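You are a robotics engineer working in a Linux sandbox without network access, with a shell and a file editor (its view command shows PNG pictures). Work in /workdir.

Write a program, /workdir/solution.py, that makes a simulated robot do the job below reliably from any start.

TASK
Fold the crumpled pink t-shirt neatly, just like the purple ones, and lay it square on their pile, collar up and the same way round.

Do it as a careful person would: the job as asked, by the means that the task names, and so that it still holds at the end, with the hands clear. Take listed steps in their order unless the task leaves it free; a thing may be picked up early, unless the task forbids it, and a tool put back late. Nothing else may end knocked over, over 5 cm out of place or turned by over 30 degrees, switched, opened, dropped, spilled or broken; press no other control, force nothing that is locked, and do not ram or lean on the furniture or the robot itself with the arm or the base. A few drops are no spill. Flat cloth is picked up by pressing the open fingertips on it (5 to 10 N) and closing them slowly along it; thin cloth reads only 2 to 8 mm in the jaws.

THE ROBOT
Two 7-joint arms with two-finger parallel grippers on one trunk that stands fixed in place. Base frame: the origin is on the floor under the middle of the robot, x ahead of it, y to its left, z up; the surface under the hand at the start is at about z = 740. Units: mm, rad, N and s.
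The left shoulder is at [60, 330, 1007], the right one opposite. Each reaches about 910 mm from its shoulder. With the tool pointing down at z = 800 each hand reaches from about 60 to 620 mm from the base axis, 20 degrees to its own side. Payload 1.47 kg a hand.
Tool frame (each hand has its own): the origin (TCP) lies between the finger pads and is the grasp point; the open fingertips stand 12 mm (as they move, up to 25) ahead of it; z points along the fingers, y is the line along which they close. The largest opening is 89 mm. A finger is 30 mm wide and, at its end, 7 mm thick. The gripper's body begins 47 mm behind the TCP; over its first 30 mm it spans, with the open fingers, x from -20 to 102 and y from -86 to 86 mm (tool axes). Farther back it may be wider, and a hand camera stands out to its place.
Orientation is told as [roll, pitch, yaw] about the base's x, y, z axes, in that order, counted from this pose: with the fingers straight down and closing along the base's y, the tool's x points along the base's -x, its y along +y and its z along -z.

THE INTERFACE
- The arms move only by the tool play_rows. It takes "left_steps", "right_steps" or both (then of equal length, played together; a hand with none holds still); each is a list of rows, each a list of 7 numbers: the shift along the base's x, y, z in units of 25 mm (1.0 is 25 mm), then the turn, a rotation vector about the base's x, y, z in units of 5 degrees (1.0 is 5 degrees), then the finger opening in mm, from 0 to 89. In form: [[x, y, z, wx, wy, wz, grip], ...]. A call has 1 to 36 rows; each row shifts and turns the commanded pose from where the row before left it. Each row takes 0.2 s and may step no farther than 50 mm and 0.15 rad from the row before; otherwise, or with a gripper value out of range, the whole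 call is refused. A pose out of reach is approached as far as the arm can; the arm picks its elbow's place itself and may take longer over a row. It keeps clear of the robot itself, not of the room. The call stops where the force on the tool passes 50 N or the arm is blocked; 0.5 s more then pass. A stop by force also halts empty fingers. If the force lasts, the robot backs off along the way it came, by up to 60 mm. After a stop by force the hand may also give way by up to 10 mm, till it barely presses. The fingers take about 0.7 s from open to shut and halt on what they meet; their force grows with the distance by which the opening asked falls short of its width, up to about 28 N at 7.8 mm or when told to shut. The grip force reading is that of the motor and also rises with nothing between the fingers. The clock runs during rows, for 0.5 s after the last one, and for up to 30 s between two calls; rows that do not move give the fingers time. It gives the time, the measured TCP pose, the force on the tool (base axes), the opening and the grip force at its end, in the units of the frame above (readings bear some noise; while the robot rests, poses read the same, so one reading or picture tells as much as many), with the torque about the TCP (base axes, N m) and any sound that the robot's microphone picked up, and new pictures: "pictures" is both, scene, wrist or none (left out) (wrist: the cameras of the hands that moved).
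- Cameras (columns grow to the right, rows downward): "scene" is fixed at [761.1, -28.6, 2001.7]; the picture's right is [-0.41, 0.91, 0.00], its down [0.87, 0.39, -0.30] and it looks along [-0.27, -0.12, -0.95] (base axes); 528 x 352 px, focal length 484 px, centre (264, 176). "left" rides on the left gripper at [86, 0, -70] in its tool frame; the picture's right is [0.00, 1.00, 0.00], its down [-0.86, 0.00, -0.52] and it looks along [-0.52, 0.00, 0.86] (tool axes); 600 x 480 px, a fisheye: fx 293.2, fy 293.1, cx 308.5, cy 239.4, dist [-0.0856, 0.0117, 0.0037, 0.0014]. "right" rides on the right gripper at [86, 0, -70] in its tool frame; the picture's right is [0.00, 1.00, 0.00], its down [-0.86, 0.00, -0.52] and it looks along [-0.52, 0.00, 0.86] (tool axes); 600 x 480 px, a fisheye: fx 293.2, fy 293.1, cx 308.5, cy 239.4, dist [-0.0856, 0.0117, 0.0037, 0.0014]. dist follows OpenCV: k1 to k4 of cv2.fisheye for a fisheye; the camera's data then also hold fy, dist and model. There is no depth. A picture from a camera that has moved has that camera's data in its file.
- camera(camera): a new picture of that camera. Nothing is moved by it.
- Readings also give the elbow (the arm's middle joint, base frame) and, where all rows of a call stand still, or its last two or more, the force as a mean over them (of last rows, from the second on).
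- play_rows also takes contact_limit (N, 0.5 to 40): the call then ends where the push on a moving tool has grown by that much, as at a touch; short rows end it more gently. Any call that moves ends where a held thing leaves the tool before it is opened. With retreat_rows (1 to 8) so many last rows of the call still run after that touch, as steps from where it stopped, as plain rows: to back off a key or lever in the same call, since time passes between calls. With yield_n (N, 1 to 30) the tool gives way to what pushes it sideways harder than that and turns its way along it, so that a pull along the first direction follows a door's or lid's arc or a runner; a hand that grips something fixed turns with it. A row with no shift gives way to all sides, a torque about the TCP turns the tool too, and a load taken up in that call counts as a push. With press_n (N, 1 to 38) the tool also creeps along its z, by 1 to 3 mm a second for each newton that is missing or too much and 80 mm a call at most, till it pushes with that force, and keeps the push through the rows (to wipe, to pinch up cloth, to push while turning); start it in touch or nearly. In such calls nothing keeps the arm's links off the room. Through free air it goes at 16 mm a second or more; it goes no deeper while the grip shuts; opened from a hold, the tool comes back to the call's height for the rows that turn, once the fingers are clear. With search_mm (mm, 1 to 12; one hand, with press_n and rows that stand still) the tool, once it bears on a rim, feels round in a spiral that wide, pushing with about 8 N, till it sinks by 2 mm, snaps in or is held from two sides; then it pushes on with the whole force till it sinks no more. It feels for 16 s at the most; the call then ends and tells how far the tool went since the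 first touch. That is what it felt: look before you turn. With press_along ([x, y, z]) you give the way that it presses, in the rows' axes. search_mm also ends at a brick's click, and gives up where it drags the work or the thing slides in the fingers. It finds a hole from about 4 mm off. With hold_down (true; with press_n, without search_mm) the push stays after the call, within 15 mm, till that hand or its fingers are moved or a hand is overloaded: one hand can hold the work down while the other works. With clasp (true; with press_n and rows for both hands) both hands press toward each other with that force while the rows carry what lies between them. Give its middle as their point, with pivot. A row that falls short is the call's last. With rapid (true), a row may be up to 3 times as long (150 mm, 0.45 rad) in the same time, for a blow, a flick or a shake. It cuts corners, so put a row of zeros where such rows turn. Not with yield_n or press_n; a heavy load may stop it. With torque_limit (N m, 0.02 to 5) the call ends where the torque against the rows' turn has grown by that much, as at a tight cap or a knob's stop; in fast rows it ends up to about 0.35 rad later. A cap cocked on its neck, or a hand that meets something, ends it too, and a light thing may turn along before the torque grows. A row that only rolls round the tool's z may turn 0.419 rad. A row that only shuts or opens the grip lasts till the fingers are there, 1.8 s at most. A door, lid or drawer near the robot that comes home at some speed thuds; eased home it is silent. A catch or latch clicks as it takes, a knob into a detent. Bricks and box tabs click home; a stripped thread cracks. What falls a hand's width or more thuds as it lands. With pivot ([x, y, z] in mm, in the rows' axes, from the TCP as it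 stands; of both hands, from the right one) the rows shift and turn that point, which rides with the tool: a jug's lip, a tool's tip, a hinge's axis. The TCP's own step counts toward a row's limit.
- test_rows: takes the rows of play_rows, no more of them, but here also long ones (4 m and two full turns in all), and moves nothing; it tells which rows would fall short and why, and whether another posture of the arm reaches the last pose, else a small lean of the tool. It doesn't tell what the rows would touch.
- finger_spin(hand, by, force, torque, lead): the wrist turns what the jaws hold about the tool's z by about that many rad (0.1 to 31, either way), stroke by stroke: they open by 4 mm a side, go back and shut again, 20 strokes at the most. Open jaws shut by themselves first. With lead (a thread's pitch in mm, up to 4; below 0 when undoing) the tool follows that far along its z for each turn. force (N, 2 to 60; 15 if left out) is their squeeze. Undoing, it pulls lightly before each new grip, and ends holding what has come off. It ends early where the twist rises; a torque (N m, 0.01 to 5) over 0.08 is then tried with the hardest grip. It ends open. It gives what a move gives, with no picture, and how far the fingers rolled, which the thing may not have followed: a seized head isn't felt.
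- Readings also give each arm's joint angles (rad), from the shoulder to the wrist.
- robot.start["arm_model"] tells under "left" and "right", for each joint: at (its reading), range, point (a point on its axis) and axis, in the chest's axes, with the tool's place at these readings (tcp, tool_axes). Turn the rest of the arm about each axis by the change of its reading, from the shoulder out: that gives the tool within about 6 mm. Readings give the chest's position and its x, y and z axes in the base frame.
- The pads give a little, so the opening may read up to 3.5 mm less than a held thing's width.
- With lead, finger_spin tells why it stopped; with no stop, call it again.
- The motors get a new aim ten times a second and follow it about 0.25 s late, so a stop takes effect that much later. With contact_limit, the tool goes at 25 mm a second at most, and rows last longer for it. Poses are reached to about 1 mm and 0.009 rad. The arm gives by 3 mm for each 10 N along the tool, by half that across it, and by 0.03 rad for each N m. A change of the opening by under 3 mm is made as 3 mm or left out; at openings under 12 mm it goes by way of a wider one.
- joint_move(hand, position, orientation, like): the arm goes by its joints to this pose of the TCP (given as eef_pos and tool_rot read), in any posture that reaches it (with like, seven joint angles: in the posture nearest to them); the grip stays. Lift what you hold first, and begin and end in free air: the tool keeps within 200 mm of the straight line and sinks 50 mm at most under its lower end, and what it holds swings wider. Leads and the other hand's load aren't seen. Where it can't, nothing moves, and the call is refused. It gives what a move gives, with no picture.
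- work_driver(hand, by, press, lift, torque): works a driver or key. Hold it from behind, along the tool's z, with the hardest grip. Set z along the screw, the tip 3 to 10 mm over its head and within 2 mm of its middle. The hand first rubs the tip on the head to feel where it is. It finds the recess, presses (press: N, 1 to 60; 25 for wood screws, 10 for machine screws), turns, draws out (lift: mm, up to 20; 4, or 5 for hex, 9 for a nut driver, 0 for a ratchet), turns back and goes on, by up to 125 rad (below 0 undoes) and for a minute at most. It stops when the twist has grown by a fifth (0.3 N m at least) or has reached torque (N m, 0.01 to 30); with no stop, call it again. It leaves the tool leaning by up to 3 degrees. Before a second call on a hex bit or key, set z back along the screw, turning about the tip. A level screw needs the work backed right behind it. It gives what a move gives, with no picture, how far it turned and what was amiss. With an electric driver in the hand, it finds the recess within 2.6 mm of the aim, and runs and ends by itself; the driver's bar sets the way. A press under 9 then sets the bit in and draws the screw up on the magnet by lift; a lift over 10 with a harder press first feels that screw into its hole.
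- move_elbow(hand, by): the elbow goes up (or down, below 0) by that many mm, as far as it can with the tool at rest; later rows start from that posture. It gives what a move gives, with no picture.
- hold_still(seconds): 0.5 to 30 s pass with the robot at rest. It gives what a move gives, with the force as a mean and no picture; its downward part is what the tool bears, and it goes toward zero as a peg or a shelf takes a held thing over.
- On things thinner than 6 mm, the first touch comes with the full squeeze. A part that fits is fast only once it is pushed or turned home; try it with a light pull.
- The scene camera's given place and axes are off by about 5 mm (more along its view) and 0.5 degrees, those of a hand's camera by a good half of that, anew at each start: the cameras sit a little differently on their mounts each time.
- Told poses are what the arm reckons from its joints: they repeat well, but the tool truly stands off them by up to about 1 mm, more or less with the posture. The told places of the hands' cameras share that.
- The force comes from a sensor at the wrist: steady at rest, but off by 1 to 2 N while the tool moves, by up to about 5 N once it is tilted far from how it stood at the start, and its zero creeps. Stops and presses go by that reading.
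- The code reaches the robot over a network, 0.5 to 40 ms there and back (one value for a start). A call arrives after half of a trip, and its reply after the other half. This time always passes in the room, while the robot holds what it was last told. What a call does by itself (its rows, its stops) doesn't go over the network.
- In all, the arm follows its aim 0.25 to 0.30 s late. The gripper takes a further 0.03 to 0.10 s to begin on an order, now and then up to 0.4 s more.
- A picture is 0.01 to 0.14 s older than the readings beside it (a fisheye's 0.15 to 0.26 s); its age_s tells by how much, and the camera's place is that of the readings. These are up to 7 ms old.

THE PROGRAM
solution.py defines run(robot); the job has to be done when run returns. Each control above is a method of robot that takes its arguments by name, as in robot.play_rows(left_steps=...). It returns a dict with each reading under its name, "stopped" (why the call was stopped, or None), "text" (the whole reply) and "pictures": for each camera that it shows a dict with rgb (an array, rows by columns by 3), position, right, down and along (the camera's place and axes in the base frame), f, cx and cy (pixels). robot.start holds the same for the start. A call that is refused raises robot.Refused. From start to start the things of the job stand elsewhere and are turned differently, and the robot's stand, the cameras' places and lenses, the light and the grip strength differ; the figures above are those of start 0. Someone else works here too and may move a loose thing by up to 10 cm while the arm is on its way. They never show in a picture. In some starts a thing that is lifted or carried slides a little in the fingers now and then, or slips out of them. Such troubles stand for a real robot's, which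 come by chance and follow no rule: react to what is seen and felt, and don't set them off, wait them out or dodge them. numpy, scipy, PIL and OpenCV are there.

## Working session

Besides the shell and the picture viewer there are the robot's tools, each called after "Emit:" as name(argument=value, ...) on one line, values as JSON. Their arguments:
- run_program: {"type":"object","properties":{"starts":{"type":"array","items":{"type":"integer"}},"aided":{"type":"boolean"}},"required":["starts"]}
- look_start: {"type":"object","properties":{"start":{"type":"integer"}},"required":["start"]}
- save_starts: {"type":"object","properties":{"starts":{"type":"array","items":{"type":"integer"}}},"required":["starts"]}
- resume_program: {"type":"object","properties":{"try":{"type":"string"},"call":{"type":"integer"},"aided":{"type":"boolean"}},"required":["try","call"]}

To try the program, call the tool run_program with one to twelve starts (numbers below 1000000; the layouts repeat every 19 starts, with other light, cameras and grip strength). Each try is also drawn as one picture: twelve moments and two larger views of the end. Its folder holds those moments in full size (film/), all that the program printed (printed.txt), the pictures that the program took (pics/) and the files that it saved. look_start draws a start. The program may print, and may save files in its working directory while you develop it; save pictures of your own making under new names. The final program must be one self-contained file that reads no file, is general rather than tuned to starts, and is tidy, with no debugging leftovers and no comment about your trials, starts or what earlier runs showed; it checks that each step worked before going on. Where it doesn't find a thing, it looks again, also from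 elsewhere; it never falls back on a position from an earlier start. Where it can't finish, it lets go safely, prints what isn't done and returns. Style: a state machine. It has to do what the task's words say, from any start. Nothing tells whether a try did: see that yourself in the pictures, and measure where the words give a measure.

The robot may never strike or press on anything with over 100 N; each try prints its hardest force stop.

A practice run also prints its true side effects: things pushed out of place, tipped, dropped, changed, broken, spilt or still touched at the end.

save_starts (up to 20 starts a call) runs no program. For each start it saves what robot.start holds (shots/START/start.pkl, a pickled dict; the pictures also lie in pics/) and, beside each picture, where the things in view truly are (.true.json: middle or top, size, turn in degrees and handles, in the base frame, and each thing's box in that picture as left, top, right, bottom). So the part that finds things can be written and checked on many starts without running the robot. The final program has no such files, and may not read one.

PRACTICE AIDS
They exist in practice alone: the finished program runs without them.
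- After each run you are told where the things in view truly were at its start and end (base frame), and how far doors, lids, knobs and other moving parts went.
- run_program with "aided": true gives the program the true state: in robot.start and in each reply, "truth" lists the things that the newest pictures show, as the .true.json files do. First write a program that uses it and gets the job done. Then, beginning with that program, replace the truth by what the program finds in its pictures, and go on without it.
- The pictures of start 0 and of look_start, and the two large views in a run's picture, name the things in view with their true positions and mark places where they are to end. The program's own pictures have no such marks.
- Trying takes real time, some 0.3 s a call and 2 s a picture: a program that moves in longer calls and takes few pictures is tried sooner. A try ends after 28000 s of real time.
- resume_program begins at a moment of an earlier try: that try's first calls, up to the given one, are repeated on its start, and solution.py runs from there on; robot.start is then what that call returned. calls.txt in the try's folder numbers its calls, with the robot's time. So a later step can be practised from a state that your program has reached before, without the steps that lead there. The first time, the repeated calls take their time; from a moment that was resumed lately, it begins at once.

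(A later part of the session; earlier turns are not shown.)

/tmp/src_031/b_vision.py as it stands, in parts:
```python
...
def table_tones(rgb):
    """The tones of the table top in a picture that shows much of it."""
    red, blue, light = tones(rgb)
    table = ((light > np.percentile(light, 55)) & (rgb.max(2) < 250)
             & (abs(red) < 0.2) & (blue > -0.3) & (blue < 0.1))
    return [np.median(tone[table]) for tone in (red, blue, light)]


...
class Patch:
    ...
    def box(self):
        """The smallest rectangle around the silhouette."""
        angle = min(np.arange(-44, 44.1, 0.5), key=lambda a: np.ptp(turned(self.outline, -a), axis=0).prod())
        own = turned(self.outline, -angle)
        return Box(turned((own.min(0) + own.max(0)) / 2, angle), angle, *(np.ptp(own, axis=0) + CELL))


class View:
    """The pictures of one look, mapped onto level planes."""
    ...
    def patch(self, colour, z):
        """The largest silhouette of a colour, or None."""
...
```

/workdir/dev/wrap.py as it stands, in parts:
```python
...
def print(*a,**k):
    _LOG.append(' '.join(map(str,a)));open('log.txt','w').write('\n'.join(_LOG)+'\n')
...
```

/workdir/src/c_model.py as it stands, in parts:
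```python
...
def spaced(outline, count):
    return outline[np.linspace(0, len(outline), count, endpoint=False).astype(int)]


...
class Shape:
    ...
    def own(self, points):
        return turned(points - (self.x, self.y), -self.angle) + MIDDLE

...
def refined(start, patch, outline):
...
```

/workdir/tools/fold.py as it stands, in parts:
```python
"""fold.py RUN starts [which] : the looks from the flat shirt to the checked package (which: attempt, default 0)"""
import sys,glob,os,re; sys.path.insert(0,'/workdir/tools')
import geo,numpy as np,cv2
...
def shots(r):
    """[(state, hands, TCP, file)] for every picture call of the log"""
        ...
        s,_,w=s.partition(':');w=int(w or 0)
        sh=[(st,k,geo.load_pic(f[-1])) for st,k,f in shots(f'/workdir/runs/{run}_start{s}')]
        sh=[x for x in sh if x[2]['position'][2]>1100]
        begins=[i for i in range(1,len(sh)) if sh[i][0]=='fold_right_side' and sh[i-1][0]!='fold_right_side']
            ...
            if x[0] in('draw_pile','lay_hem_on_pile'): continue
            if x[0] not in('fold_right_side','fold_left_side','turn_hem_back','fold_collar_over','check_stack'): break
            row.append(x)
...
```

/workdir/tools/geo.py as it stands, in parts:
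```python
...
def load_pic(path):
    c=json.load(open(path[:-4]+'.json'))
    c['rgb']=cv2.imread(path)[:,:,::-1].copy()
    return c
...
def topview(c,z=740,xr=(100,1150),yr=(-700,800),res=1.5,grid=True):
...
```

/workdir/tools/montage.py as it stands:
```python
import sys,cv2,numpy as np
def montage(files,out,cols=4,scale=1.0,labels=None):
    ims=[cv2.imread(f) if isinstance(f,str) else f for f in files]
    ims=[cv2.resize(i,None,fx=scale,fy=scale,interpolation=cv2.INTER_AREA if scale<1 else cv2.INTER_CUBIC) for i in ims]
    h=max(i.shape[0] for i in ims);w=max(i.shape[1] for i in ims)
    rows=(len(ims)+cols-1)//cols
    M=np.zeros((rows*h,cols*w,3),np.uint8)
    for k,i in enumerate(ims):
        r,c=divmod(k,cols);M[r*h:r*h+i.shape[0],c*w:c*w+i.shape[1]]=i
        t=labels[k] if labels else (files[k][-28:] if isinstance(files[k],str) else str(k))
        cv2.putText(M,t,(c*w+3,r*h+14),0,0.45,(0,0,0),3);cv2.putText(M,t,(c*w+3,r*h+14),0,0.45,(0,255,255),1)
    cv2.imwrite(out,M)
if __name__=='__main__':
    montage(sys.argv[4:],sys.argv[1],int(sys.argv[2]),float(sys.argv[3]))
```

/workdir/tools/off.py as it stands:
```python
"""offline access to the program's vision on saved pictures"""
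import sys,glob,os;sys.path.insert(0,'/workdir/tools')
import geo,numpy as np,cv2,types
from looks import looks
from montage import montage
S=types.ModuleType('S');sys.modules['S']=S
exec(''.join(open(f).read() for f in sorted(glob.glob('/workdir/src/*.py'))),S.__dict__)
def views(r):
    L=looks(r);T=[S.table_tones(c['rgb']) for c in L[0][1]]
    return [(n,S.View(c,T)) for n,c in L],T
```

View /workdir/view/m.png

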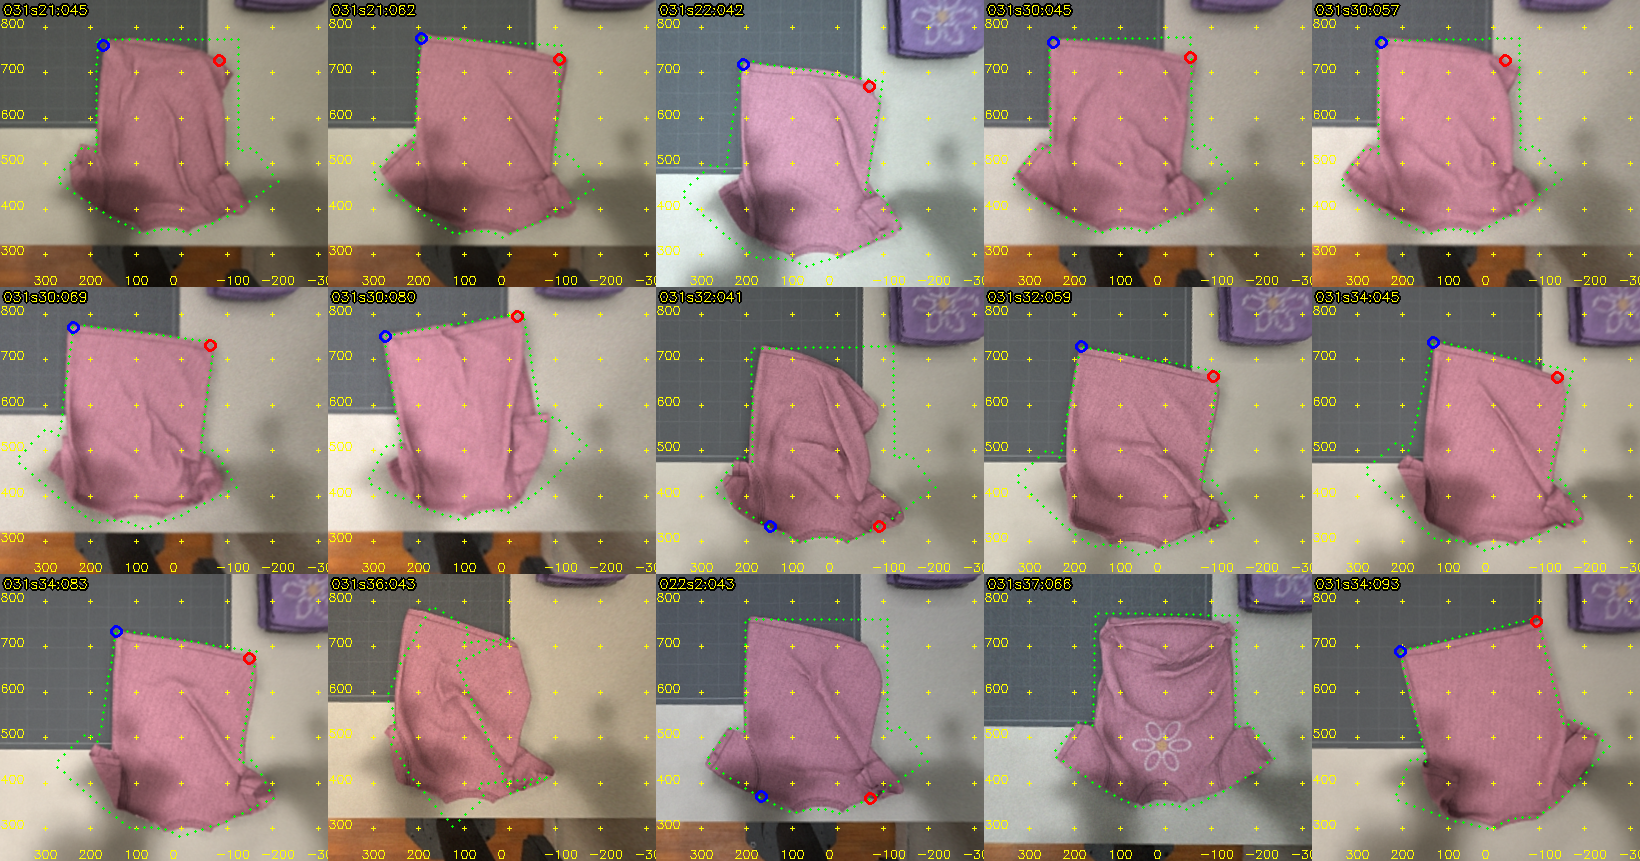

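```bash
cd /workdir; cat > tools/pack.py <<'EOF'
"""pack.py RUNsSTART,... : silhouettes of the checked packages"""
import sys;sys.path.insert(0,'/workdir/tools')
from off import *
from fold import shots
ims=[];lab=[]
for spec in sys.argv[1].split(','):
    run='/workdir/runs/'+spec.replace('s','_start')
    sh=shots(run);first=[f for st,k,F in sh for f in F if 'right' in f and geo.load_pic(f)['position'][2]>1100][0]
    T=S.table_tones(geo.load_pic(first)['rgb'])
    for st,k,F in sh:
        if st!='check_stack': continue
        c=geo.load_pic(F[-1]);v=S.View([c],[T]);p=v.patch('pink',S.PACKAGE_TOP);b=p.box()
        al,ac=b.own(p.outline).T
        prof=[round(al[(abs(ac-a)<5)].max()) if (abs(ac-a)<5).any() else 0 for a in range(90,-91,-10)]
        print(spec,k,b.angle,round(b.length),round(b.width),'fill',round(p.area/b.length/b.width,3),prof)
        if hasattr(S,'flaws'): print('    ',np.round(S.flaws(p,b)))
        x,y=b.centre;im=geo.topview(c,z=S.PACKAGE_TOP,xr=(x-150,x+150),yr=(y-140,y+140),res=0.8)
        for q in p.outline[::3]: cv2.circle(im,(int((y+140-q[1])/0.8),int((x+150-q[0])/0.8)),1,(0,255,0),-1)
        ims.append(im[:374,:349]);lab.append(f'{spec} {k}')
montage(ims,'/workdir/view/m.png',min(5,len(ims)),1,lab)
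EOF
python tools/pack.py 030s14,031s22,031s32,031s34,031s37,027s14; python - <<'EOF'
import sys;sys.path.insert(0,'/workdir/tools')
from off import *
V,T=views('/workdir/runs/031_start36');v=dict(V)['043'];p=v.patch('pink',745)
r=S.refined((570,110,180,0,400),p,S.spaced(p.outline,110));print(r)
EOF
```

```text
030s14 151 -4.5 223 186 fill 0.891 [84, 88, 91, 96, 101, 103, 98, 94, 93, 93, 95, 96, 99, 108, 110, 105, 98, 95, 75]
031s22 142 0.0 228 188 fill 0.908 [87, 95, 97, 99, 101, 107, 113, 109, 103, 99, 97, 97, 97, 99, 105, 109, 107, 97, 91]
031s32 179 2.0 222 193 fill 0.891 [75, 95, 97, 98, 106, 109, 105, 101, 98, 96, 97, 97, 101, 106, 110, 108, 100, 95, 93]
031s34 181 0.0 214 208 fill 0.877 [66, 82, 82, 88, 98, 106, 104, 100, 100, 100, 98, 100, 102, 102, 104, 104, 98, 90, 86]
031s37 214 0.0 196 196 fill 0.928 [73, 85, 85, 83, 81, 83, 83, 85, 89, 91, 93, 93, 95, 95, 95, 93, 97, 97, 91]
027s14 147 -2.5 227 230 fill 0.858 [86, 94, 94, 101, 103, 112, 112, 108, 105, 103, 102, 100, 101, 103, 106, 112, 112, 103, 97]
Shape(x=np.float64(566.4277402471462), y=np.float64(89.99655878707097), angle=np.float64(180.40880282653708), crease_angle=np.float64(0.0), crease_offset=np.float64(400.0), misfit=np.float64(15.44173605257974), hem_misfit=np.float64(92.51254272460938), body_misfit=np.float64(71.19473266601562), sleeve_misfit=np.float64(83.71995544433594))
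```

View /workdir/view/m.png

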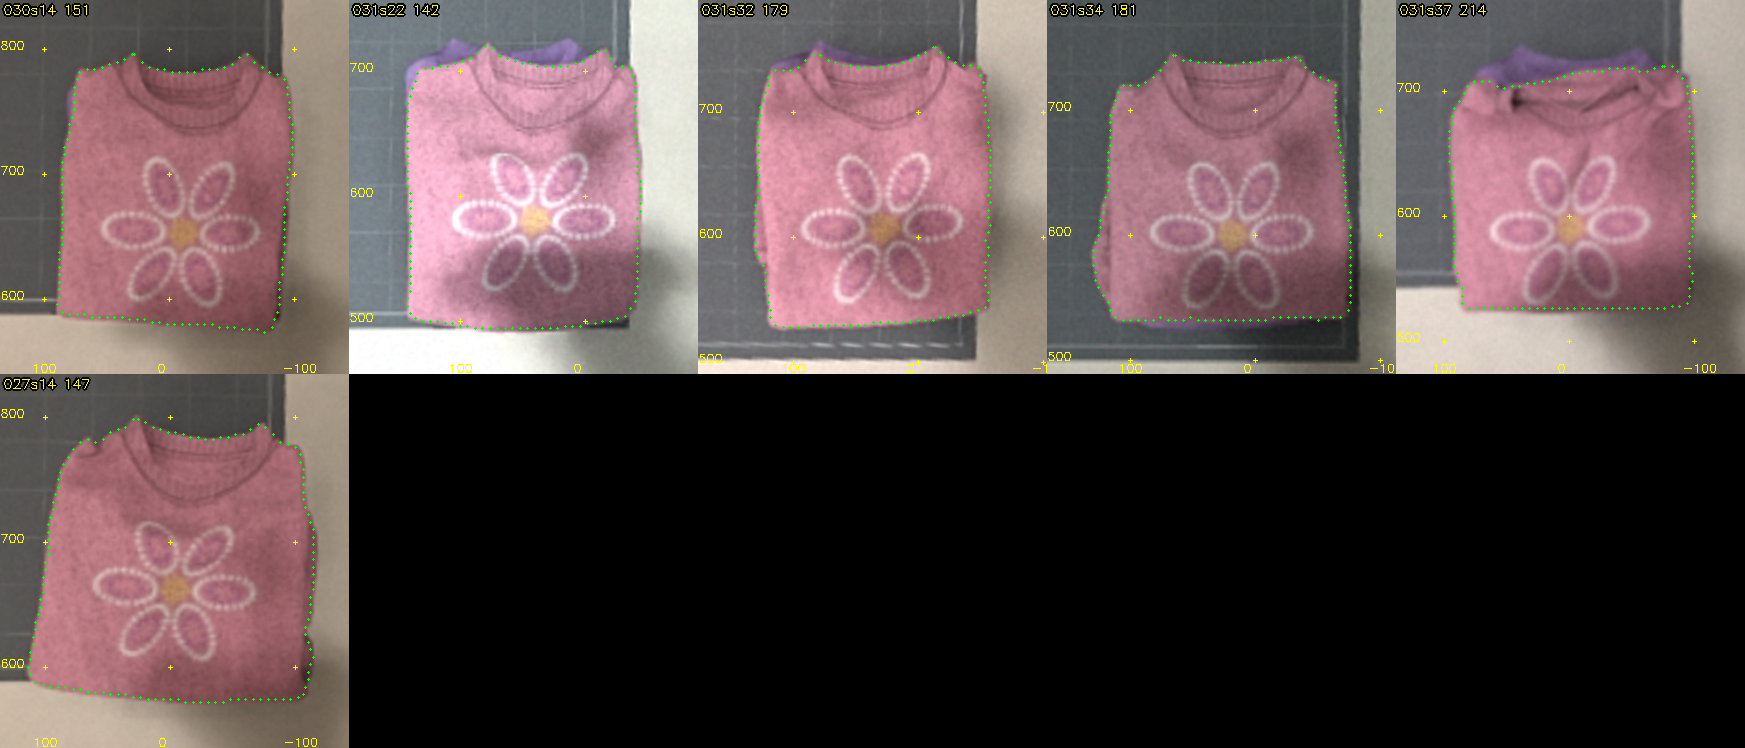

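```bash
cd /workdir; for s in 030_start14 031_start22 031_start32 031_start34; do echo "--- $s"; grep -A6 "== check_stack" runs/$s/log.txt | grep -E "T \[|P \[|box" | cut -c1-400; done; ls runs/031_start22; tail -20 runs/031_start22/printed.txt | cut -c1-600; ls runs/031_start22/pics | tail -4
```

```text
--- 030_start14
    T [[717, 9, 816], [744, -26, 815], [676, 20, 833], [683, 39, 812]] neck [787.0, -16.0, 804.0] open 0.26 top 843.0 corners [[577, -82, 819], [786, -93, 808], [788, 71, 817], [591, 89, 817]]
    P [([691.0, -6.0, 792.0], -90.0), ([697.0, -12.0, 771.0], -89.0), ([700.0, -8.0, 750.0], -91.0)]
   box [689.9  -4.3] -4.5 223 186 fill 0.89
--- 031_start22
    T [[663, 92, 810], [646, -23, 812], [593, 7, 815], [582, 81, 814]] neck [711.0, 27.0, 804.0] open 0.28 top 846.0 corners [[506, 136, 820], [503, -35, 810], [710, -41, 810], [709, 132, 812]]
    P [([628.0, 54.0, 792.0], -90.0), ([623.0, 56.0, 771.0], -87.0), ([626.0, 60.0, 750.0], -90.0)]
   box [607.  49.] 0.0 228 188 fill 0.91
--- 031_start32
    T [[691, 89, 819], [700, 19, 818], [658, 77, 825], [587, 131, 815]] neck [738.0, 35.0, 804.0] open 0.26 top 844.0 corners [[532, 121, 811], [545, -52, 808], [733, -48, 812], [734, 118, 815]]
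    P [([649.0, 39.0, 792.0], -93.0), ([648.0, 35.0, 771.0], -91.0), ([648.0, 43.0, 750.0], -93.0)]
   box [640.1  36.3] 2.0 222 193 fill 0.89
--- 031_start34
    T [[653, 41, 809], [676, -3, 817], [628, 49, 825], [635, 30, 807]] neck [739.0, 10.0, 804.0] open 0.27 top 846.0 corners [[532, 108, 824], [535, -76, 820], [722, -68, 820], [717, 103, 825]]
    P [([629.0, 19.0, 792.0], -88.0), ([636.0, 14.0, 771.0], -87.0), ([640.0, 18.0, 750.0], -89.0)]
   box [638.  27.] 0.0 214 208 fill 0.88
calls.txt
film
film.png
log.txt
pics
printed.txt
solution.py
145_right.json
145_right.png
152_right.json
152_right.png
```

```bash
cd /workdir; for s in 030_start14 031_start22 031_start27 031_start32 031_start30 031_start28; do echo "--- $s"; grep -E "^== |    T " runs/$s/log.txt | sed -E 's/^== ([a-z_]*).*/\n\1:/; s/.*open ([0-9.]+) top ([0-9]+).*/\2(\1)/' | tr '\n' ' ' | sed -E 's/.*(survey: [0-9.()]* +fold_right)/\1/' | cut -c1-700; echo; done; python - <<'EOF'
import json,glob
f=sorted(glob.glob('/workdir/shots/*/pics/*scene*.true.json'))[0]
for t in json.load(open(f)): print(json.dumps(t)[:700])
EOF
```

```text
--- 030_start14
764(0.95) 764(0.95) 764(0.95)  fold_right_side: 764(0.95) 765(0.83) 765(0.83) 765(0.7)  fold_left_side: 765(0.7) 770(0.57) 770(0.57) 774(0.46)  turn_hem_back: 774(0.46) 773(0.46) 783(0.25)  draw_pile: 783(0.25) 783(0.25) 783(0.25)  lay_hem_on_pile: 783(0.25) 783(0.25)  fold_collar_over: 833(0.44) 833(0.44)  check_stack: 843(0.26)  return_pile: 843(0.26) 843(0.26)  finish: 

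--- 031_start22
survey: 765(0.94)  fold_right_side: 765(0.94) 768(0.81) 768(0.81) 771(0.71)  fold_left_side: 771(0.71) 771(0.6) 771(0.6) 771(0.49)  turn_hem_back: 771(0.49) 788(0.27)  draw_pile: 788(0.27) 788(0.27)  lay_hem_on_pile: 788(0.27) 788(0.27)  fold_collar_over: 830(0.46) 830(0.46)  check_stack: 846(0.28)  return_pile: 846(0.28) 853(0.29)  finish: 

--- 031_start27
survey: 765(0.95)  fold_right_side: 765(0.95) 769(0.83) 769(0.83) 773(0.73)  fold_left_side: 773(0.73) 773(0.62) 773(0.62) 775(0.48)  turn_hem_back: 775(0.48) 780(0.26)  draw_pile: 780(0.26) 780(0.26)  let_go:  take_off: 780(0.26) 780(0.26)  let_go:  take_off: 863(0.14) 863(0.14) 858(0.14)  let_go:  take_off: 882(0.19) 882(0.19)  let_go:  take_off: 882(0.19) 882(0.19)  let_go: 

--- 031_start32
survey: 758(0.97)  fold_right_side: 758(0.97) 770(0.84) 770(0.84) 767(0.7)  fold_left_side: 767(0.7) 767(0.71) 773(0.56) 773(0.56) 775(0.44)  turn_hem_back: 775(0.44) 771(0.44) 787(0.26)  draw_pile: 787(0.26) 787(0.26) 787(0.26) 787(0.26)  lay_hem_on_pile: 787(0.26) 787(0.26)  fold_collar_over: 842(0.44) 842(0.44) 842(0.44)  check_stack: 844(0.26)  return_pile: 844(0.26) 845(0.26)  finish: 

--- 031_start30
survey: 763(0.94)  fold_right_side: 763(0.94) 771(0.82) 771(0.82) 769(0.69)  fold_left_side: 769(0.69) 774(0.59) 774(0.59) 781(0.49)  turn_hem_back: 781(0.49) 790(0.28)  draw_pile: 790(0.28) 790(0.28)  let_go:  take_off: 790(0.28) 790(0.28)  let_go:  take_off: 841(0.17) 841(0.17)  let_go:  take_off: 876(0.18) 876(0.18)  let_go:  take_off: 848(0.16) 848(0.16)  let_go: 

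--- 031_start28
survey: 763(0.93)  fold_right_side: 763(0.93) 769(0.85) 769(0.85) 772(0.71)  fold_left_side: 772(0.71) 772(0.6) 772(0.6) 772(0.49)  turn_hem_back: 772(0.49) 804(0.26)  draw_pile: 804(0.26) 804(0.26)  let_go:  take_off: 804(0.26) 804(0.26) 834(0.16) 834(0.16)  let_go:  take_off: 834(0.16) 834(0.16)  let_go:  take_off: 834(0.16) 834(0.16)  let_go:  take_off: 834(0.16) 834(0.16)  let_go: 

"time_s"
"things"
```

```bash
cd /workdir; ls runs/031_start22/film; python - <<'EOF'
import cv2,glob
fs=sorted(glob.glob('/workdir/runs/031_start22/film/*'))
for f in fs[-3:]: print(f,cv2.imread(f).shape)
print(cv2.imread('/workdir/runs/031_start22/film.png').shape)
EOF
```

```text
00_0s.png
01_18s.png
02_40s.png
03_64s.png
04_84s.png
05_102s.png
06_120s.png
07_146s.png
08_173s.png
09_218s.png
10_263s.png
11_297s.png
/workdir/runs/031_start22/film/09_218s.png (400, 640, 3)
/workdir/runs/031_start22/film/10_263s.png (400, 640, 3)
/workdir/runs/031_start22/film/11_297s.png (400, 640, 3)
(1000, 1280, 3)
```

View /workdir/runs/031_start22/film.png

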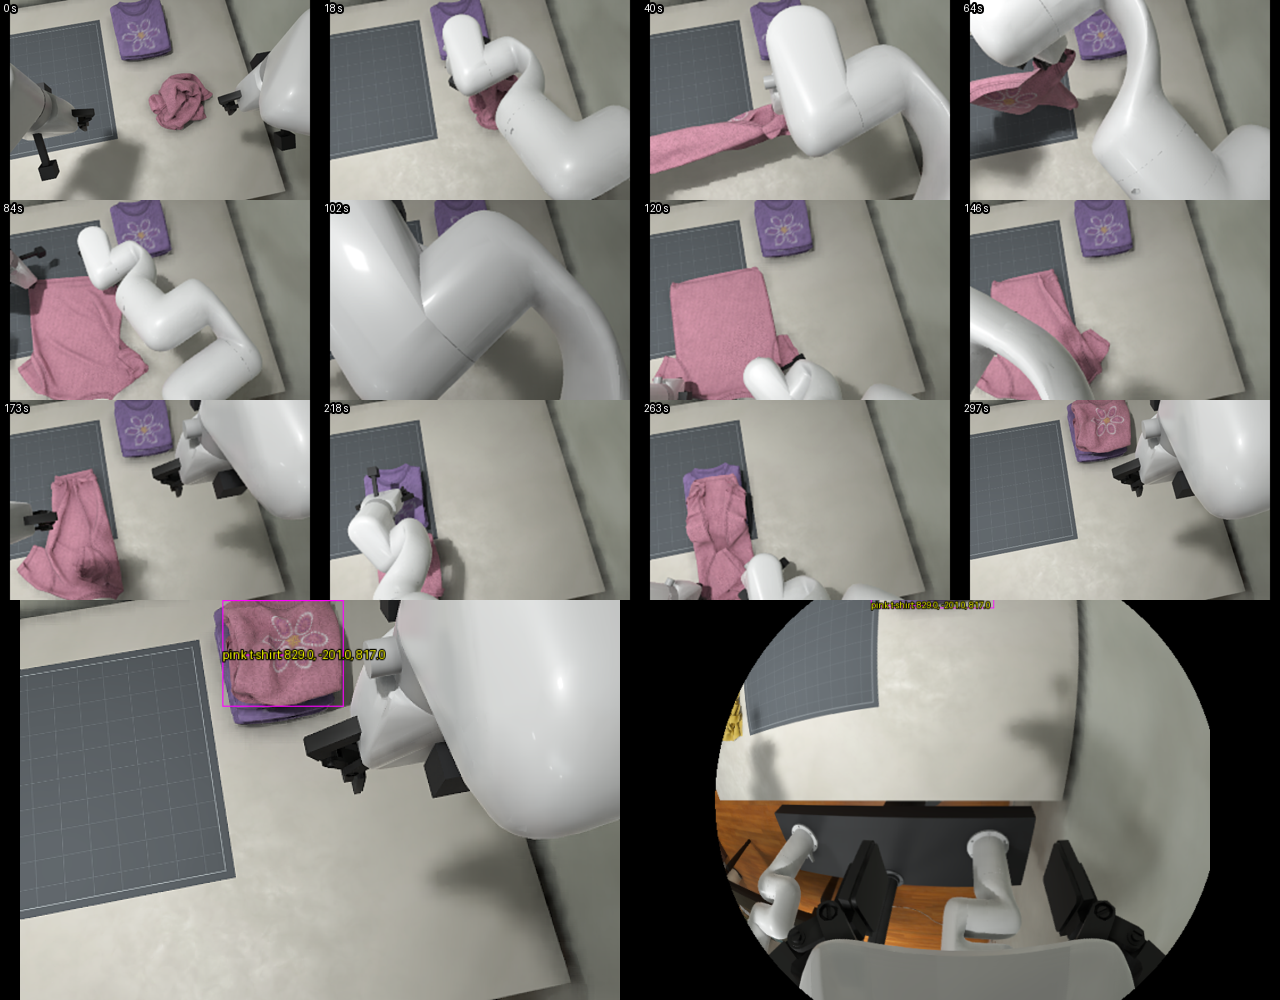

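```bash
cd /workdir; sed -i "s/if st!='check_stack': continue/if st not in('check_stack','return_pile','finish'): continue/" tools/pack.py; python tools/pack.py 030s14,031s22,031s32 | cut -c1-60; for s in 030_start14 031_start22 031_start32; do echo "--- $s"; sed -n '/== return_pile/,$p' runs/$s/log.txt | cut -c1-220; done
```

```text
030s14 151 -4.5 223 186 fill 0.891 [84, 88, 91, 96, 101, 103
030s14 153 -4.0 222 185 fill 0.896 [78, 89, 92, 96, 101, 104
030s14 160 -4.5 218 187 fill 0.881 [85, 86, 91, 91, 96, 96, 
031s22 142 0.0 228 188 fill 0.908 [87, 95, 97, 99, 101, 107,
031s22 145 0.0 228 190 fill 0.906 [87, 97, 97, 99, 103, 107,
031s22 152 -4.0 231 193 fill 0.866 [89, 92, 96, 99, 104, 114
031s32 179 2.0 222 193 fill 0.891 [75, 95, 97, 98, 106, 109,
031s32 181 2.0 223 192 fill 0.89 [73, 95, 97, 98, 108, 110, 
031s32 188 0.0 222 192 fill 0.866 [22, 86, 90, 86, 96, 100, 
--- 030_start14
== return_pile
#72 t=286.7 n=1 dt=0.8 real=1  L[478,310,1220,180,0,0] F[-0.1,-0.1,-0.6] w28.0 e[93,329,1303] q[0.1,-0.1,-0.1,1.4,-0.0,1.8,0.1]
#73 t=287.7 n=2 dt=1.0 real=2 PIC R[611,-4,1175,180,16,0] F[0.6,-0.1,0.3] w88.8 e[229,-228,1230] q[0.5,0.6,0.2,0.8,-0.3,1.6,0.6]
    T [[717, 9, 816], [744, -26, 815], [676, 20, 833], [683, 39, 812]] neck [787.0, -16.0, 804.0] open 0.26 top 843.0 corners [[577, -82, 819], [786, -93, 808], [788, 71, 817], [591, 89, 817]]
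    P [([691.0, -6.0, 792.0], -90.0), ([697.0, -12.0, 771.0], -89.0), ([700.0, -8.0, 750.0], -91.0)]
   box [689.9  -4.7] -4.0 222 185 fill 0.9
#74 t=290.4 n=10 dt=2.7 real=8  R[634,-4,834,180,35,0] F[0.6,-0.1,2.8] w80.4 e[235,-230,1226] q[0.5,0.6,0.0,1.8,-1.0,0.4,1.4]
#75 t=297.1 n=31 dt=6.7 real=68  R[892,-246,829,180,55,0] F[-1.6,2.3,8.7] w82.0 e[348,-313,1081] q[0.1,1.1,-0.1,1.1,-1.0,-0.0,1.1]
#76 t=298.3 n=3 dt=1.2 real=11  R[891,-250,901,180,55,0] F[0.4,0.0,0.9] w80.0 e[334,-329,1124] q[-0.0,1.0,0.1,1.2,-1.0,0.1,0.9]
    STOPPED stopped in row 3 (right hand): the held thing left the tool; the commanded pose is now the measured one
#77 t=299.1 n=1 dt=0.8 real=1  R[891,-246,909,180,55,0] F[0.6,0.1,0.3] w80.0 e[332,-328,1128] q[-0.0,1.0,0.1,1.2,-0.9,0.1,0.9]
#78 t=299.8 n=1 dt=0.7 real=1  L[478,310,1220,180,0,0] F[-0.3,-0.1,-0.5] w28.0 e[93,329,1303] q[0.1,-0.1,-0.1,1.4,-0.0,1.8,0.1]
#79 t=301.6 n=6 dt=1.8 real=3 PIC R[759,-242,1101,180,30,0] F[0.6,-0.1,0.5] w88.8 e[232,-350,1249] q[-0.3,0.5,0.6,1.3,-0.4,0.9,0.4]
    T [[973, -222, 816], [1000, -258, 815], [931, -214, 832], [939, -193, 812]] neck [1042.0, -248.0, 804.0] open 0.26 top 843.0 corners [[833, -314, 819], [1041, -325, 807], [1042, -159, 816], [848, -148, 819]]
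    P [([947.0, -237.0, 792.0], -90.0), ([952.0, -243.0, 771.0], -88.0), ([955.0, -239.0, 750.0], -91.0)]
   box [ 944.6 -236.1] -4.5 218 187 fill 0.88
== finish
#80 t=303.8 n=7 dt=2.2 real=2  R[479,-310,1220,180,0,0] F[0.3,0.5,0.4] w88.8 e[94,-319,1303] q[-0.5,-0.1,0.5,1.4,0.0,1.8,0.0]
END t 303.8 real 826 edge 318.0 collar 328.1767783379207 cy -0.20281727378930745
--- 031_start22
== return_pile
#111 t=278.6 n=1 dt=0.8 real=1  L[449,358,1220,180,0,0] F[0.8,-0.1,-0.4] w27.5 e[63,328,1305] q[-0.1,-0.2,0.1,1.5,0.0,1.8,-0.1]
#112 t=279.7 n=2 dt=1.1 real=2 PIC R[552,55,1189,180,14,0] F[-0.2,0.2,-0.1] w88.7 e[227,-181,1203] q[0.7,0.7,0.1,0.5,-0.2,1.8,0.7]
    T [[663, 92, 810], [646, -23, 812], [593, 7, 815], [582, 81, 814]] neck [711.0, 27.0, 804.0] open 0.28 top 846.0 corners [[506, 136, 820], [503, -35, 810], [710, -41, 810], [709, 132, 812]]
    P [([628.0, 54.0, 792.0], -90.0), ([623.0, 56.0, 771.0], -87.0), ([626.0, 60.0, 750.0], -90.0)]
   box [607.  52.] 0.0 228 190 fill 0.91
#113 t=282.7 n=11 dt=3.0 real=9  R[618,61,836,179,35,0] F[-1.0,0.2,5.1] w78.8 e[213,-179,1213] q[0.8,0.6,-0.2,1.7,-0.7,0.4,1.3]
#114 t=289.6 n=32 dt=6.9 real=68  R[860,-210,827,180,53,1] F[-2.8,3.3,8.5] w81.5 e[332,-270,1113] q[0.3,1.0,-0.3,1.3,-0.8,-0.1,1.0]
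#115 t=291.0 n=3 dt=1.4 real=10  R[859,-215,898,180,52,0] F[0.0,0.8,0.3] w79.6 e[315,-291,1156] q[0.2,0.9,-0.1,1.3,-0.8,0.0,0.9]
    STOPPED stopped in row 3 (right hand): the held thing left the tool; the commanded pose is now the measured one
#116 t=291.9 n=1 dt=0.9 real=1  R[860,-211,908,180,52,1] F[0.1,0.7,0.0] w79.6 e[313,-293,1159] q[0.2,0.9,-0.1,1.4,-0.7,0.0,0.9]
#117 t=293.5 n=1 dt=1.6 real=1  L[450,358,1221,180,0,0] F[0.7,-0.4,-0.1] w27.5 e[63,328,1305] q[-0.1,-0.2,0.1,1.5,0.0,1.8,-0.1]
#118 t=295.4 n=6 dt=1.9 real=3 PIC R[743,-206,1100,180,30,0] F[-0.2,0.2,0.1] w87.1 e[219,-324,1258] q[-0.1,0.4,0.4,1.4,-0.3,0.9,0.4]
    T [[891, -152, 813], [875, -282, 810], [824, -247, 814], [809, -161, 815]] neck [953.0, -228.0, 804.0] open 0.29 top 853.0 corners [[737, -282, 818], [960, -280, 794], [939, -119, 808], [754, -108, 810]]
    P [([850.0, -184.0, 792.0], -90.0), ([845.0, -182.0, 771.0], -88.0), ([848.0, -178.0, 750.0], -90.0)]
   box [ 837.3 -200.4] -4.0 231 193 fill 0.87
== finish
#119 t=297.4 n=7 dt=2.0 real=2  R[450,-262,1220,180,0,0] F[0.0,-0.6,0.3] w87.1 e[66,-314,1304] q[-0.2,-0.2,0.3,1.5,0.1,1.8,0.1]
END t 297.4 real 1703 edge 218.0 collar 300 cy 48.0
--- 031_start32
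== return_pile
#143 t=343.3 n=1 dt=1.6 real=1  L[450,351,1221,180,0,0] F[-0.2,-0.4,-0.1] w28.4 e[65,331,1305] q[-0.0,-0.2,-0.0,1.5,-0.0,1.8,-0.1]
#144 t=344.2 n=2 dt=0.9 real=2 PIC R[586,32,1179,174,14,1] F[0.2,0.0,0.9] w88.3 e[247,-186,1188] q[0.6,0.7,0.1,0.4,-0.2,1.8,0.7]
    ! right hand out of reach, approached as far as the arm can: row 1 (row 1: the arm is stretched; short by 14.0 mm and 0.105 rad)
    T [[691, 89, 819], [700, 19, 818], [658, 77, 825], [587, 131, 815]] neck [738.0, 35.0, 804.0] open 0.26 top 844.0 corners [[532, 121, 811], [545, -52, 808], [733, -48, 812], [734, 118, 815]]
    P [([649.0, 39.0, 792.0], -93.0), ([648.0, 35.0, 771.0], -91.0), ([648.0, 43.0, 750.0], -93.0)]
   box [639.8  36.4] 2.0 223 192 fill 0.89
#145 t=347.2 n=10 dt=3.0 real=7  R[646,37,834,179,37,0] F[0.2,0.5,4.7] w79.9 e[236,-199,1208] q[0.7,0.7,-0.1,1.7,-0.9,0.4,1.4]
#146 t=354.0 n=31 dt=6.8 real=74  R[871,-218,828,177,54,1] F[-3.4,3.2,8.7] w82.1 e[338,-282,1101] q[0.2,1.1,-0.3,1.2,-0.9,-0.1,1.2]
#147 t=355.3 n=3 dt=1.3 real=9  R[872,-222,901,177,54,0] F[-0.6,1.2,1.9] w79.9 e[322,-303,1145] q[0.1,0.9,-0.1,1.3,-0.9,0.0,1.0]
    STOPPED stopped in row 3 (right hand): the held thing left the tool; the commanded pose is now the measured one
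#148 t=356.9 n=1 dt=1.6 real=2  R[871,-218,910,177,54,1] F[-0.9,1.3,1.8] w79.9 e[320,-303,1149] q[0.1,0.9,-0.1,1.3,-0.9,0.0,1.0]
#149 t=357.6 n=1 dt=0.7 real=1  L[450,351,1220,180,0,0] F[0.0,0.1,0.0] w28.4 e[62,331,1305] q[-0.0,-0.2,-0.0,1.5,-0.0,1.8,-0.1]
#150 t=359.5 n=6 dt=1.9 real=3 PIC R[755,-214,1100,180,30,0] F[-0.3,0.7,1.3] w88.3 e[233,-334,1249] q[-0.2,0.5,0.5,1.3,-0.4,0.9,0.4]
    T [[913, -153, 821], [918, -217, 818], [883, -171, 813], [811, -103, 818]] neck [961.0, -206.0, 804.0] open 0.26 top 845.0 corners [[760, -282, 810], [952, -287, 813], [950, -120, 816], [760, -109, 822]]
    P [([864.0, -192.0, 792.0], -94.0), ([863.0, -197.0, 771.0], -92.0), ([863.0, -189.0, 750.0], -94.0)]
   box [ 862. -199.] 0.0 222 192 fill 0.87
== finish
#151 t=361.5 n=7 dt=2.0 real=2  R[451,-270,1219,180,0,0] F[0.5,-0.4,0.1] w88.3 e[66,-309,1304] q[-0.3,-0.2,0.4,1.5,0.1,1.8,0.1]
END t 361.5 real 2226 edge 218.0 collar 300 cy 41.0
```

View /workdir/view/m.png

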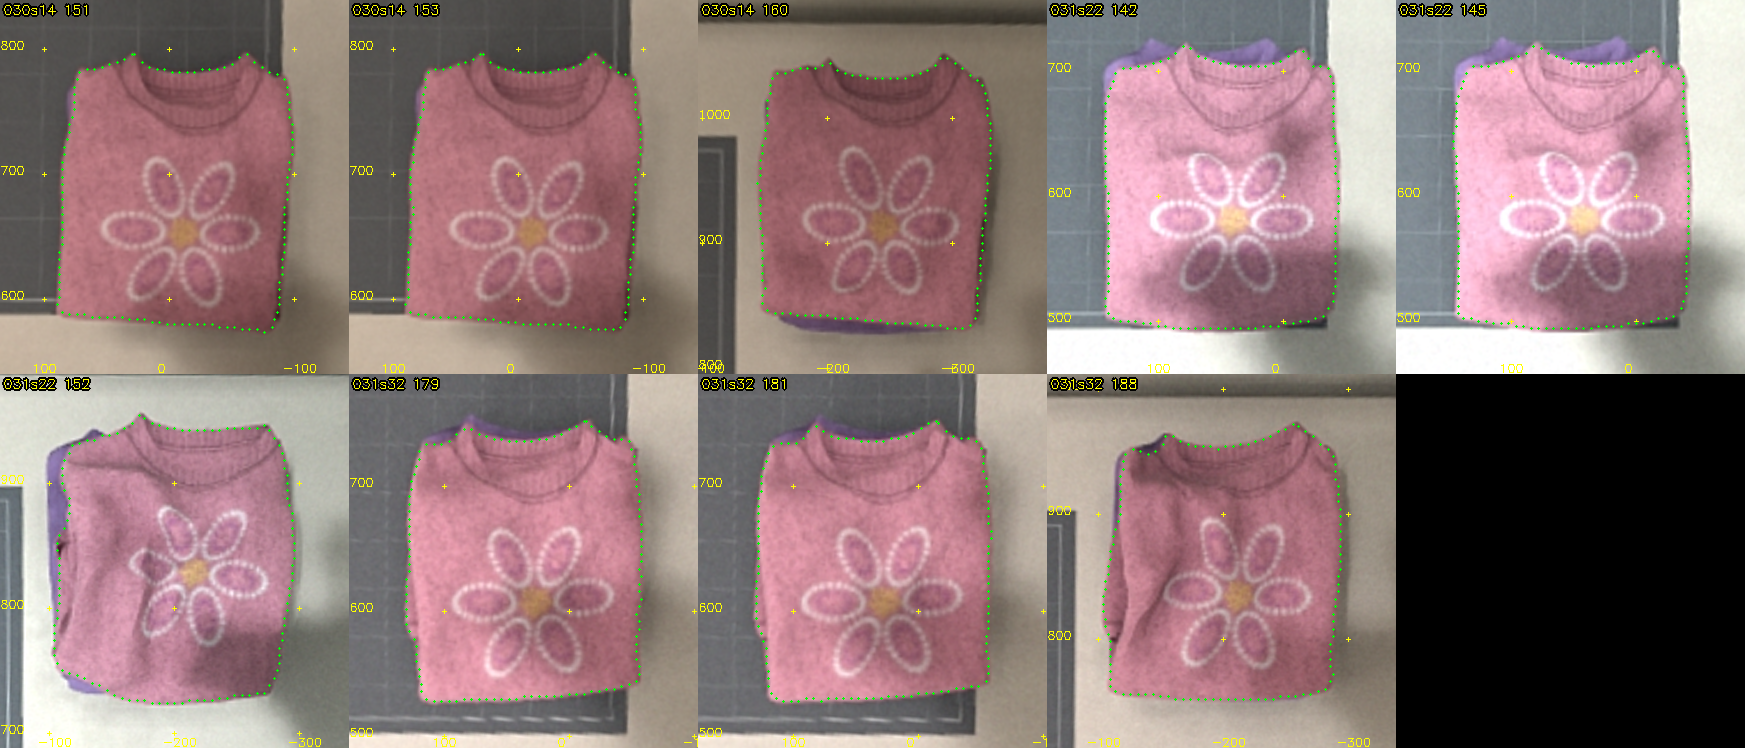

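```bash
cd /workdir; ls /tmp/src_027; grep -n "def push" -A32 /tmp/src_027/e_job.py; grep -n "def return_pile" -A28 /tmp/src_027/e_job.py; for r in 023 024 025 026 027 028 029; do echo "--- $r"; sed -n '/== return_pile/,$p' runs/${r}_start14/log.txt | grep -v "^    T" | cut -c1-200 | head -40; done
```

```text
a_head.py
b_vision.py
c_model.py
d_arms.py
e_job.py
443:    def push(self, hand, start, end, facing):
444-        """Push the pile by its lowest shirt with both open fingers, which face along `facing`."""
445-        def behind(box, gap):
446-            way = heading(box.angle + facing)
447-            point = box.centre - way * (gap + 19 + (FOLDED_WIDTH if facing else FOLDED_LENGTH) / 2)
448-            lean = reach_lean(hand, at(point, TABLE + 20))
449-            ahead, aslant = max(lean @ way, 24), lean @ turned(way, 90)
450-            tilt = np.radians([ahead, abs(aslant)])
451-            z = TABLE + 2.5 + 12 * np.cos(tilt[0]) + 15 * np.sin(tilt[0]) + 50 * np.sin(tilt[1])
452-            return at(point, z), 180 + box.angle - facing, turned((ahead, aslant), box.angle + facing)
453-
454-        arms = self.arms
455-        place, yaw, lean = behind(start, 28)
456-        clear = at(-45 * heading(start.angle + facing), 130)
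457-        arms.move({hand: [step(place + clear + 80 * UP, yaw, lean / 2, 89), step(place + clear, lean=lean),
458-                          step(place + clear / 4), step(place)]})
459-        arms.move({hand: [step(*behind(start, -8), rows=5), step(*behind(end, 0))]}, pace=18)
460-        arms.move({hand: [arms.shifted(hand, clear * (1, 1, 0.1)), arms.shifted(hand, clear * (1.2, 1.2, 1.3))]})
461-        self.pile = end
462-
463:    def push_pile_back(self):
464-        """Push the pile back to where it stood: first sideways, then away from the robot."""
465-        home = self.home
466-        offset = self.pile.centre - self.package.centre
467-        for _ in range(5):
468-            pile = self.pile
469-            way = home.centre - pile.centre
470-            if way[1] < -45 and pile.centre[0] < 760:
471-                self.park("right")
472-                self.push("left", pile, replace(home, centre=pile.centre + (0, way[1])), -90)
473-            elif way[0] > 20:
474-                self.untwist()
475-                self.push("right", pile, home, 0)
476-            else:
477-                break
478-            self.park("left")
479-            package = self.look_at("right", self.pile.centre, "pink", PACKAGE_TOP).box()
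480-            self.pile = replace(self.pile, centre=package.centre + offset)
481-        if np.linalg.norm(self.pile.centre - home.centre) < 45:
482-            self.home = None
483-        return self.finish
484-
485-    def finish(self):
486-        self.park("right")
487-        if self.home is not None:
488-            print("Not done: the pile is not back in its place.")
489-
490-    def let_go(self):
491-        """Put down what the hands hold, and go on from how things now lie."""
492-        arms = self.arms
493-        holding = [hand for hand in HANDS if arms.holds(hand)]
494-        if holding:
495-            arms.move({hand: [step(at(arms.place(hand), min(arms.place(hand)[2], 900)))] for hand in holding})
--- 023
--- 024
== return_pile
dev stop
END t 240.1 real 242 edge 316 collar 327.5 cy -1.2
--- 025
--- 026
== return_pile
dev stop
END t 257.0 real 278 edge 316 collar 327.5 cy -1.2
--- 027
--- 028
--- 029
```

```bash
cd /workdir; for r in 027 028 029; do echo "--- $r"; sed -n '/== check_stack/,$p' runs/${r}_start14/log.txt | grep -v "^    T" | cut -c1-230 | head -40; done; echo; for s in 20 21 22 26 27 28 30 31 32 34 37; do echo -n "$s: "; sed -n '/== draw_pile/,/== l/p' runs/031_start$s/log.txt | grep -E "^#.* n=[23][0-9] " | head -1 | grep -oE "R\[[^]]*\] F\[[^]]*\]"; done
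```

```text
--- 027
== check_stack
#32 t=269.5 n=14 dt=3.5 real=3  L[477,309,1221,180,0,0] F[-0.4,-0.2,-0.1] w28.4 e[90,328,1303] q[0.0,-0.1,0.0,1.4,0.0,1.8,0.1]
#33 t=273.2 n=16 dt=3.7 real=5 PIC R[609,-12,1176,180,17,0] F[0.7,0.0,0.0] w88.8 e[223,-237,1238] q[0.4,0.5,0.3,0.8,-0.3,1.6,0.6]
    P [([693.0, -19.0, 750.0], -95.0)]
   box [684.9  -4.9] -3.5 224 225 fill 0.86
package Box(centre=array([684.9029481 ,  -4.88707366]), angle=np.float64(-3.5), length=np.float64(224.2330750606161), width=np.float64(225.46009776742846)) pile Box(centre=array([681.13415053, -11.83121337]), angle=np.float64(-2.5
== push_pile_back
#34 t=276.1 n=7 dt=2.9 real=3  R[479,-311,1219,180,0,0] F[0.4,0.0,0.4] w88.8 e[92,-328,1303] q[-0.0,-0.1,0.1,1.4,0.0,1.8,0.0]
#35 t=281.0 n=18 dt=4.9 real=5  L[687,129,760,268,-1,-24] F[-0.7,0.0,0.3] w88.4 e[314,291,1156] q[0.1,0.9,0.1,1.4,0.5,0.9,1.4]
#36 t=286.0 n=18 dt=5.0 real=41  L[680,-129,773,271,16,-24] F[-0.2,-0.1,-0.1] w88.4 e[285,166,1113] q[0.6,1.0,-0.0,1.2,0.4,0.5,1.9]
#37 t=287.5 n=5 dt=1.5 real=3  L[682,-76,940,271,16,-24] F[-0.1,-0.1,-1.0] w88.4 e[249,209,1203] q[0.6,0.7,-0.1,1.3,0.4,0.7,1.9]
#38 t=291.3 n=12 dt=3.8 real=3  L[479,307,1221,180,0,0] F[-0.4,-0.2,-0.2] w88.4 e[94,331,1303] q[0.3,-0.1,-0.2,1.4,-0.0,1.8,0.1]
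#39 t=293.6 n=5 dt=2.3 real=4 PIC R[608,-244,1177,180,16,0] F[0.7,0.0,0.3] w88.8 e[135,-319,1295] q[0.1,0.1,0.1,1.4,-0.1,1.3,0.2]
    P [([711.0, -222.0, 750.0], -80.0)]
   box [ 698.2 -238.2] 8.0 223 223 fill 0.87
#40 t=296.6 n=11 dt=3.0 real=3  R[533,-248,759,181,24,0] F[0.6,-0.1,0.4] w88.8 e[214,-314,1261] q[0.2,0.4,-0.1,2.4,-1.4,-0.0,1.4]
#41 t=300.8 n=18 dt=4.2 real=37  R[781,-245,772,181,24,2] F[-1.2,0.1,2.9] w90.4 e[324,-364,1141] q[-0.2,0.9,0.4,1.4,-0.7,0.5,0.5]
    STOPPED stopped in row 18 (right hand): the force on the tool passed its limit at 50 N (the readings are from after the stop); the commanded pose is now the measured one
Trouble: stopped in row 18 (right hand): the force on the tool passed its limit at 50 N (the readings are from after the stop); the commanded pose is now the measured one
== let_go
dev stop
END t 300.8 real 418 edge 316 collar 327.5 cy -1.2
--- 028
--- 029

20: R[618,99,818,180,39,0] F[2.8,-1.8,10.3]
21: R[640,52,816,185,37,0] F[2.2,-2.0,9.3]
22: R[624,63,818,182,36,0] F[3.1,-1.4,9.1]
26: R[633,114,816,181,41,0] F[2.3,-1.9,9.5]
27: R[632,96,817,181,40,0] F[3.6,-1.6,11.0]
28: R[633,69,817,181,38,0] F[3.0,-1.7,9.4]
30: R[665,100,819,179,44,-1] F[1.2,-2.7,10.4]
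31: R[639,91,818,180,40,0] F[3.3,-1.7,10.6]
32: R[642,45,817,182,37,0] F[0.5,-1.0,9.7]
34: R[628,35,816,183,36,0] F[3.1,-3.0,9.1]
37: R[626,-1,818,180,36,0] F[3.2,-1.8,10.0]
```

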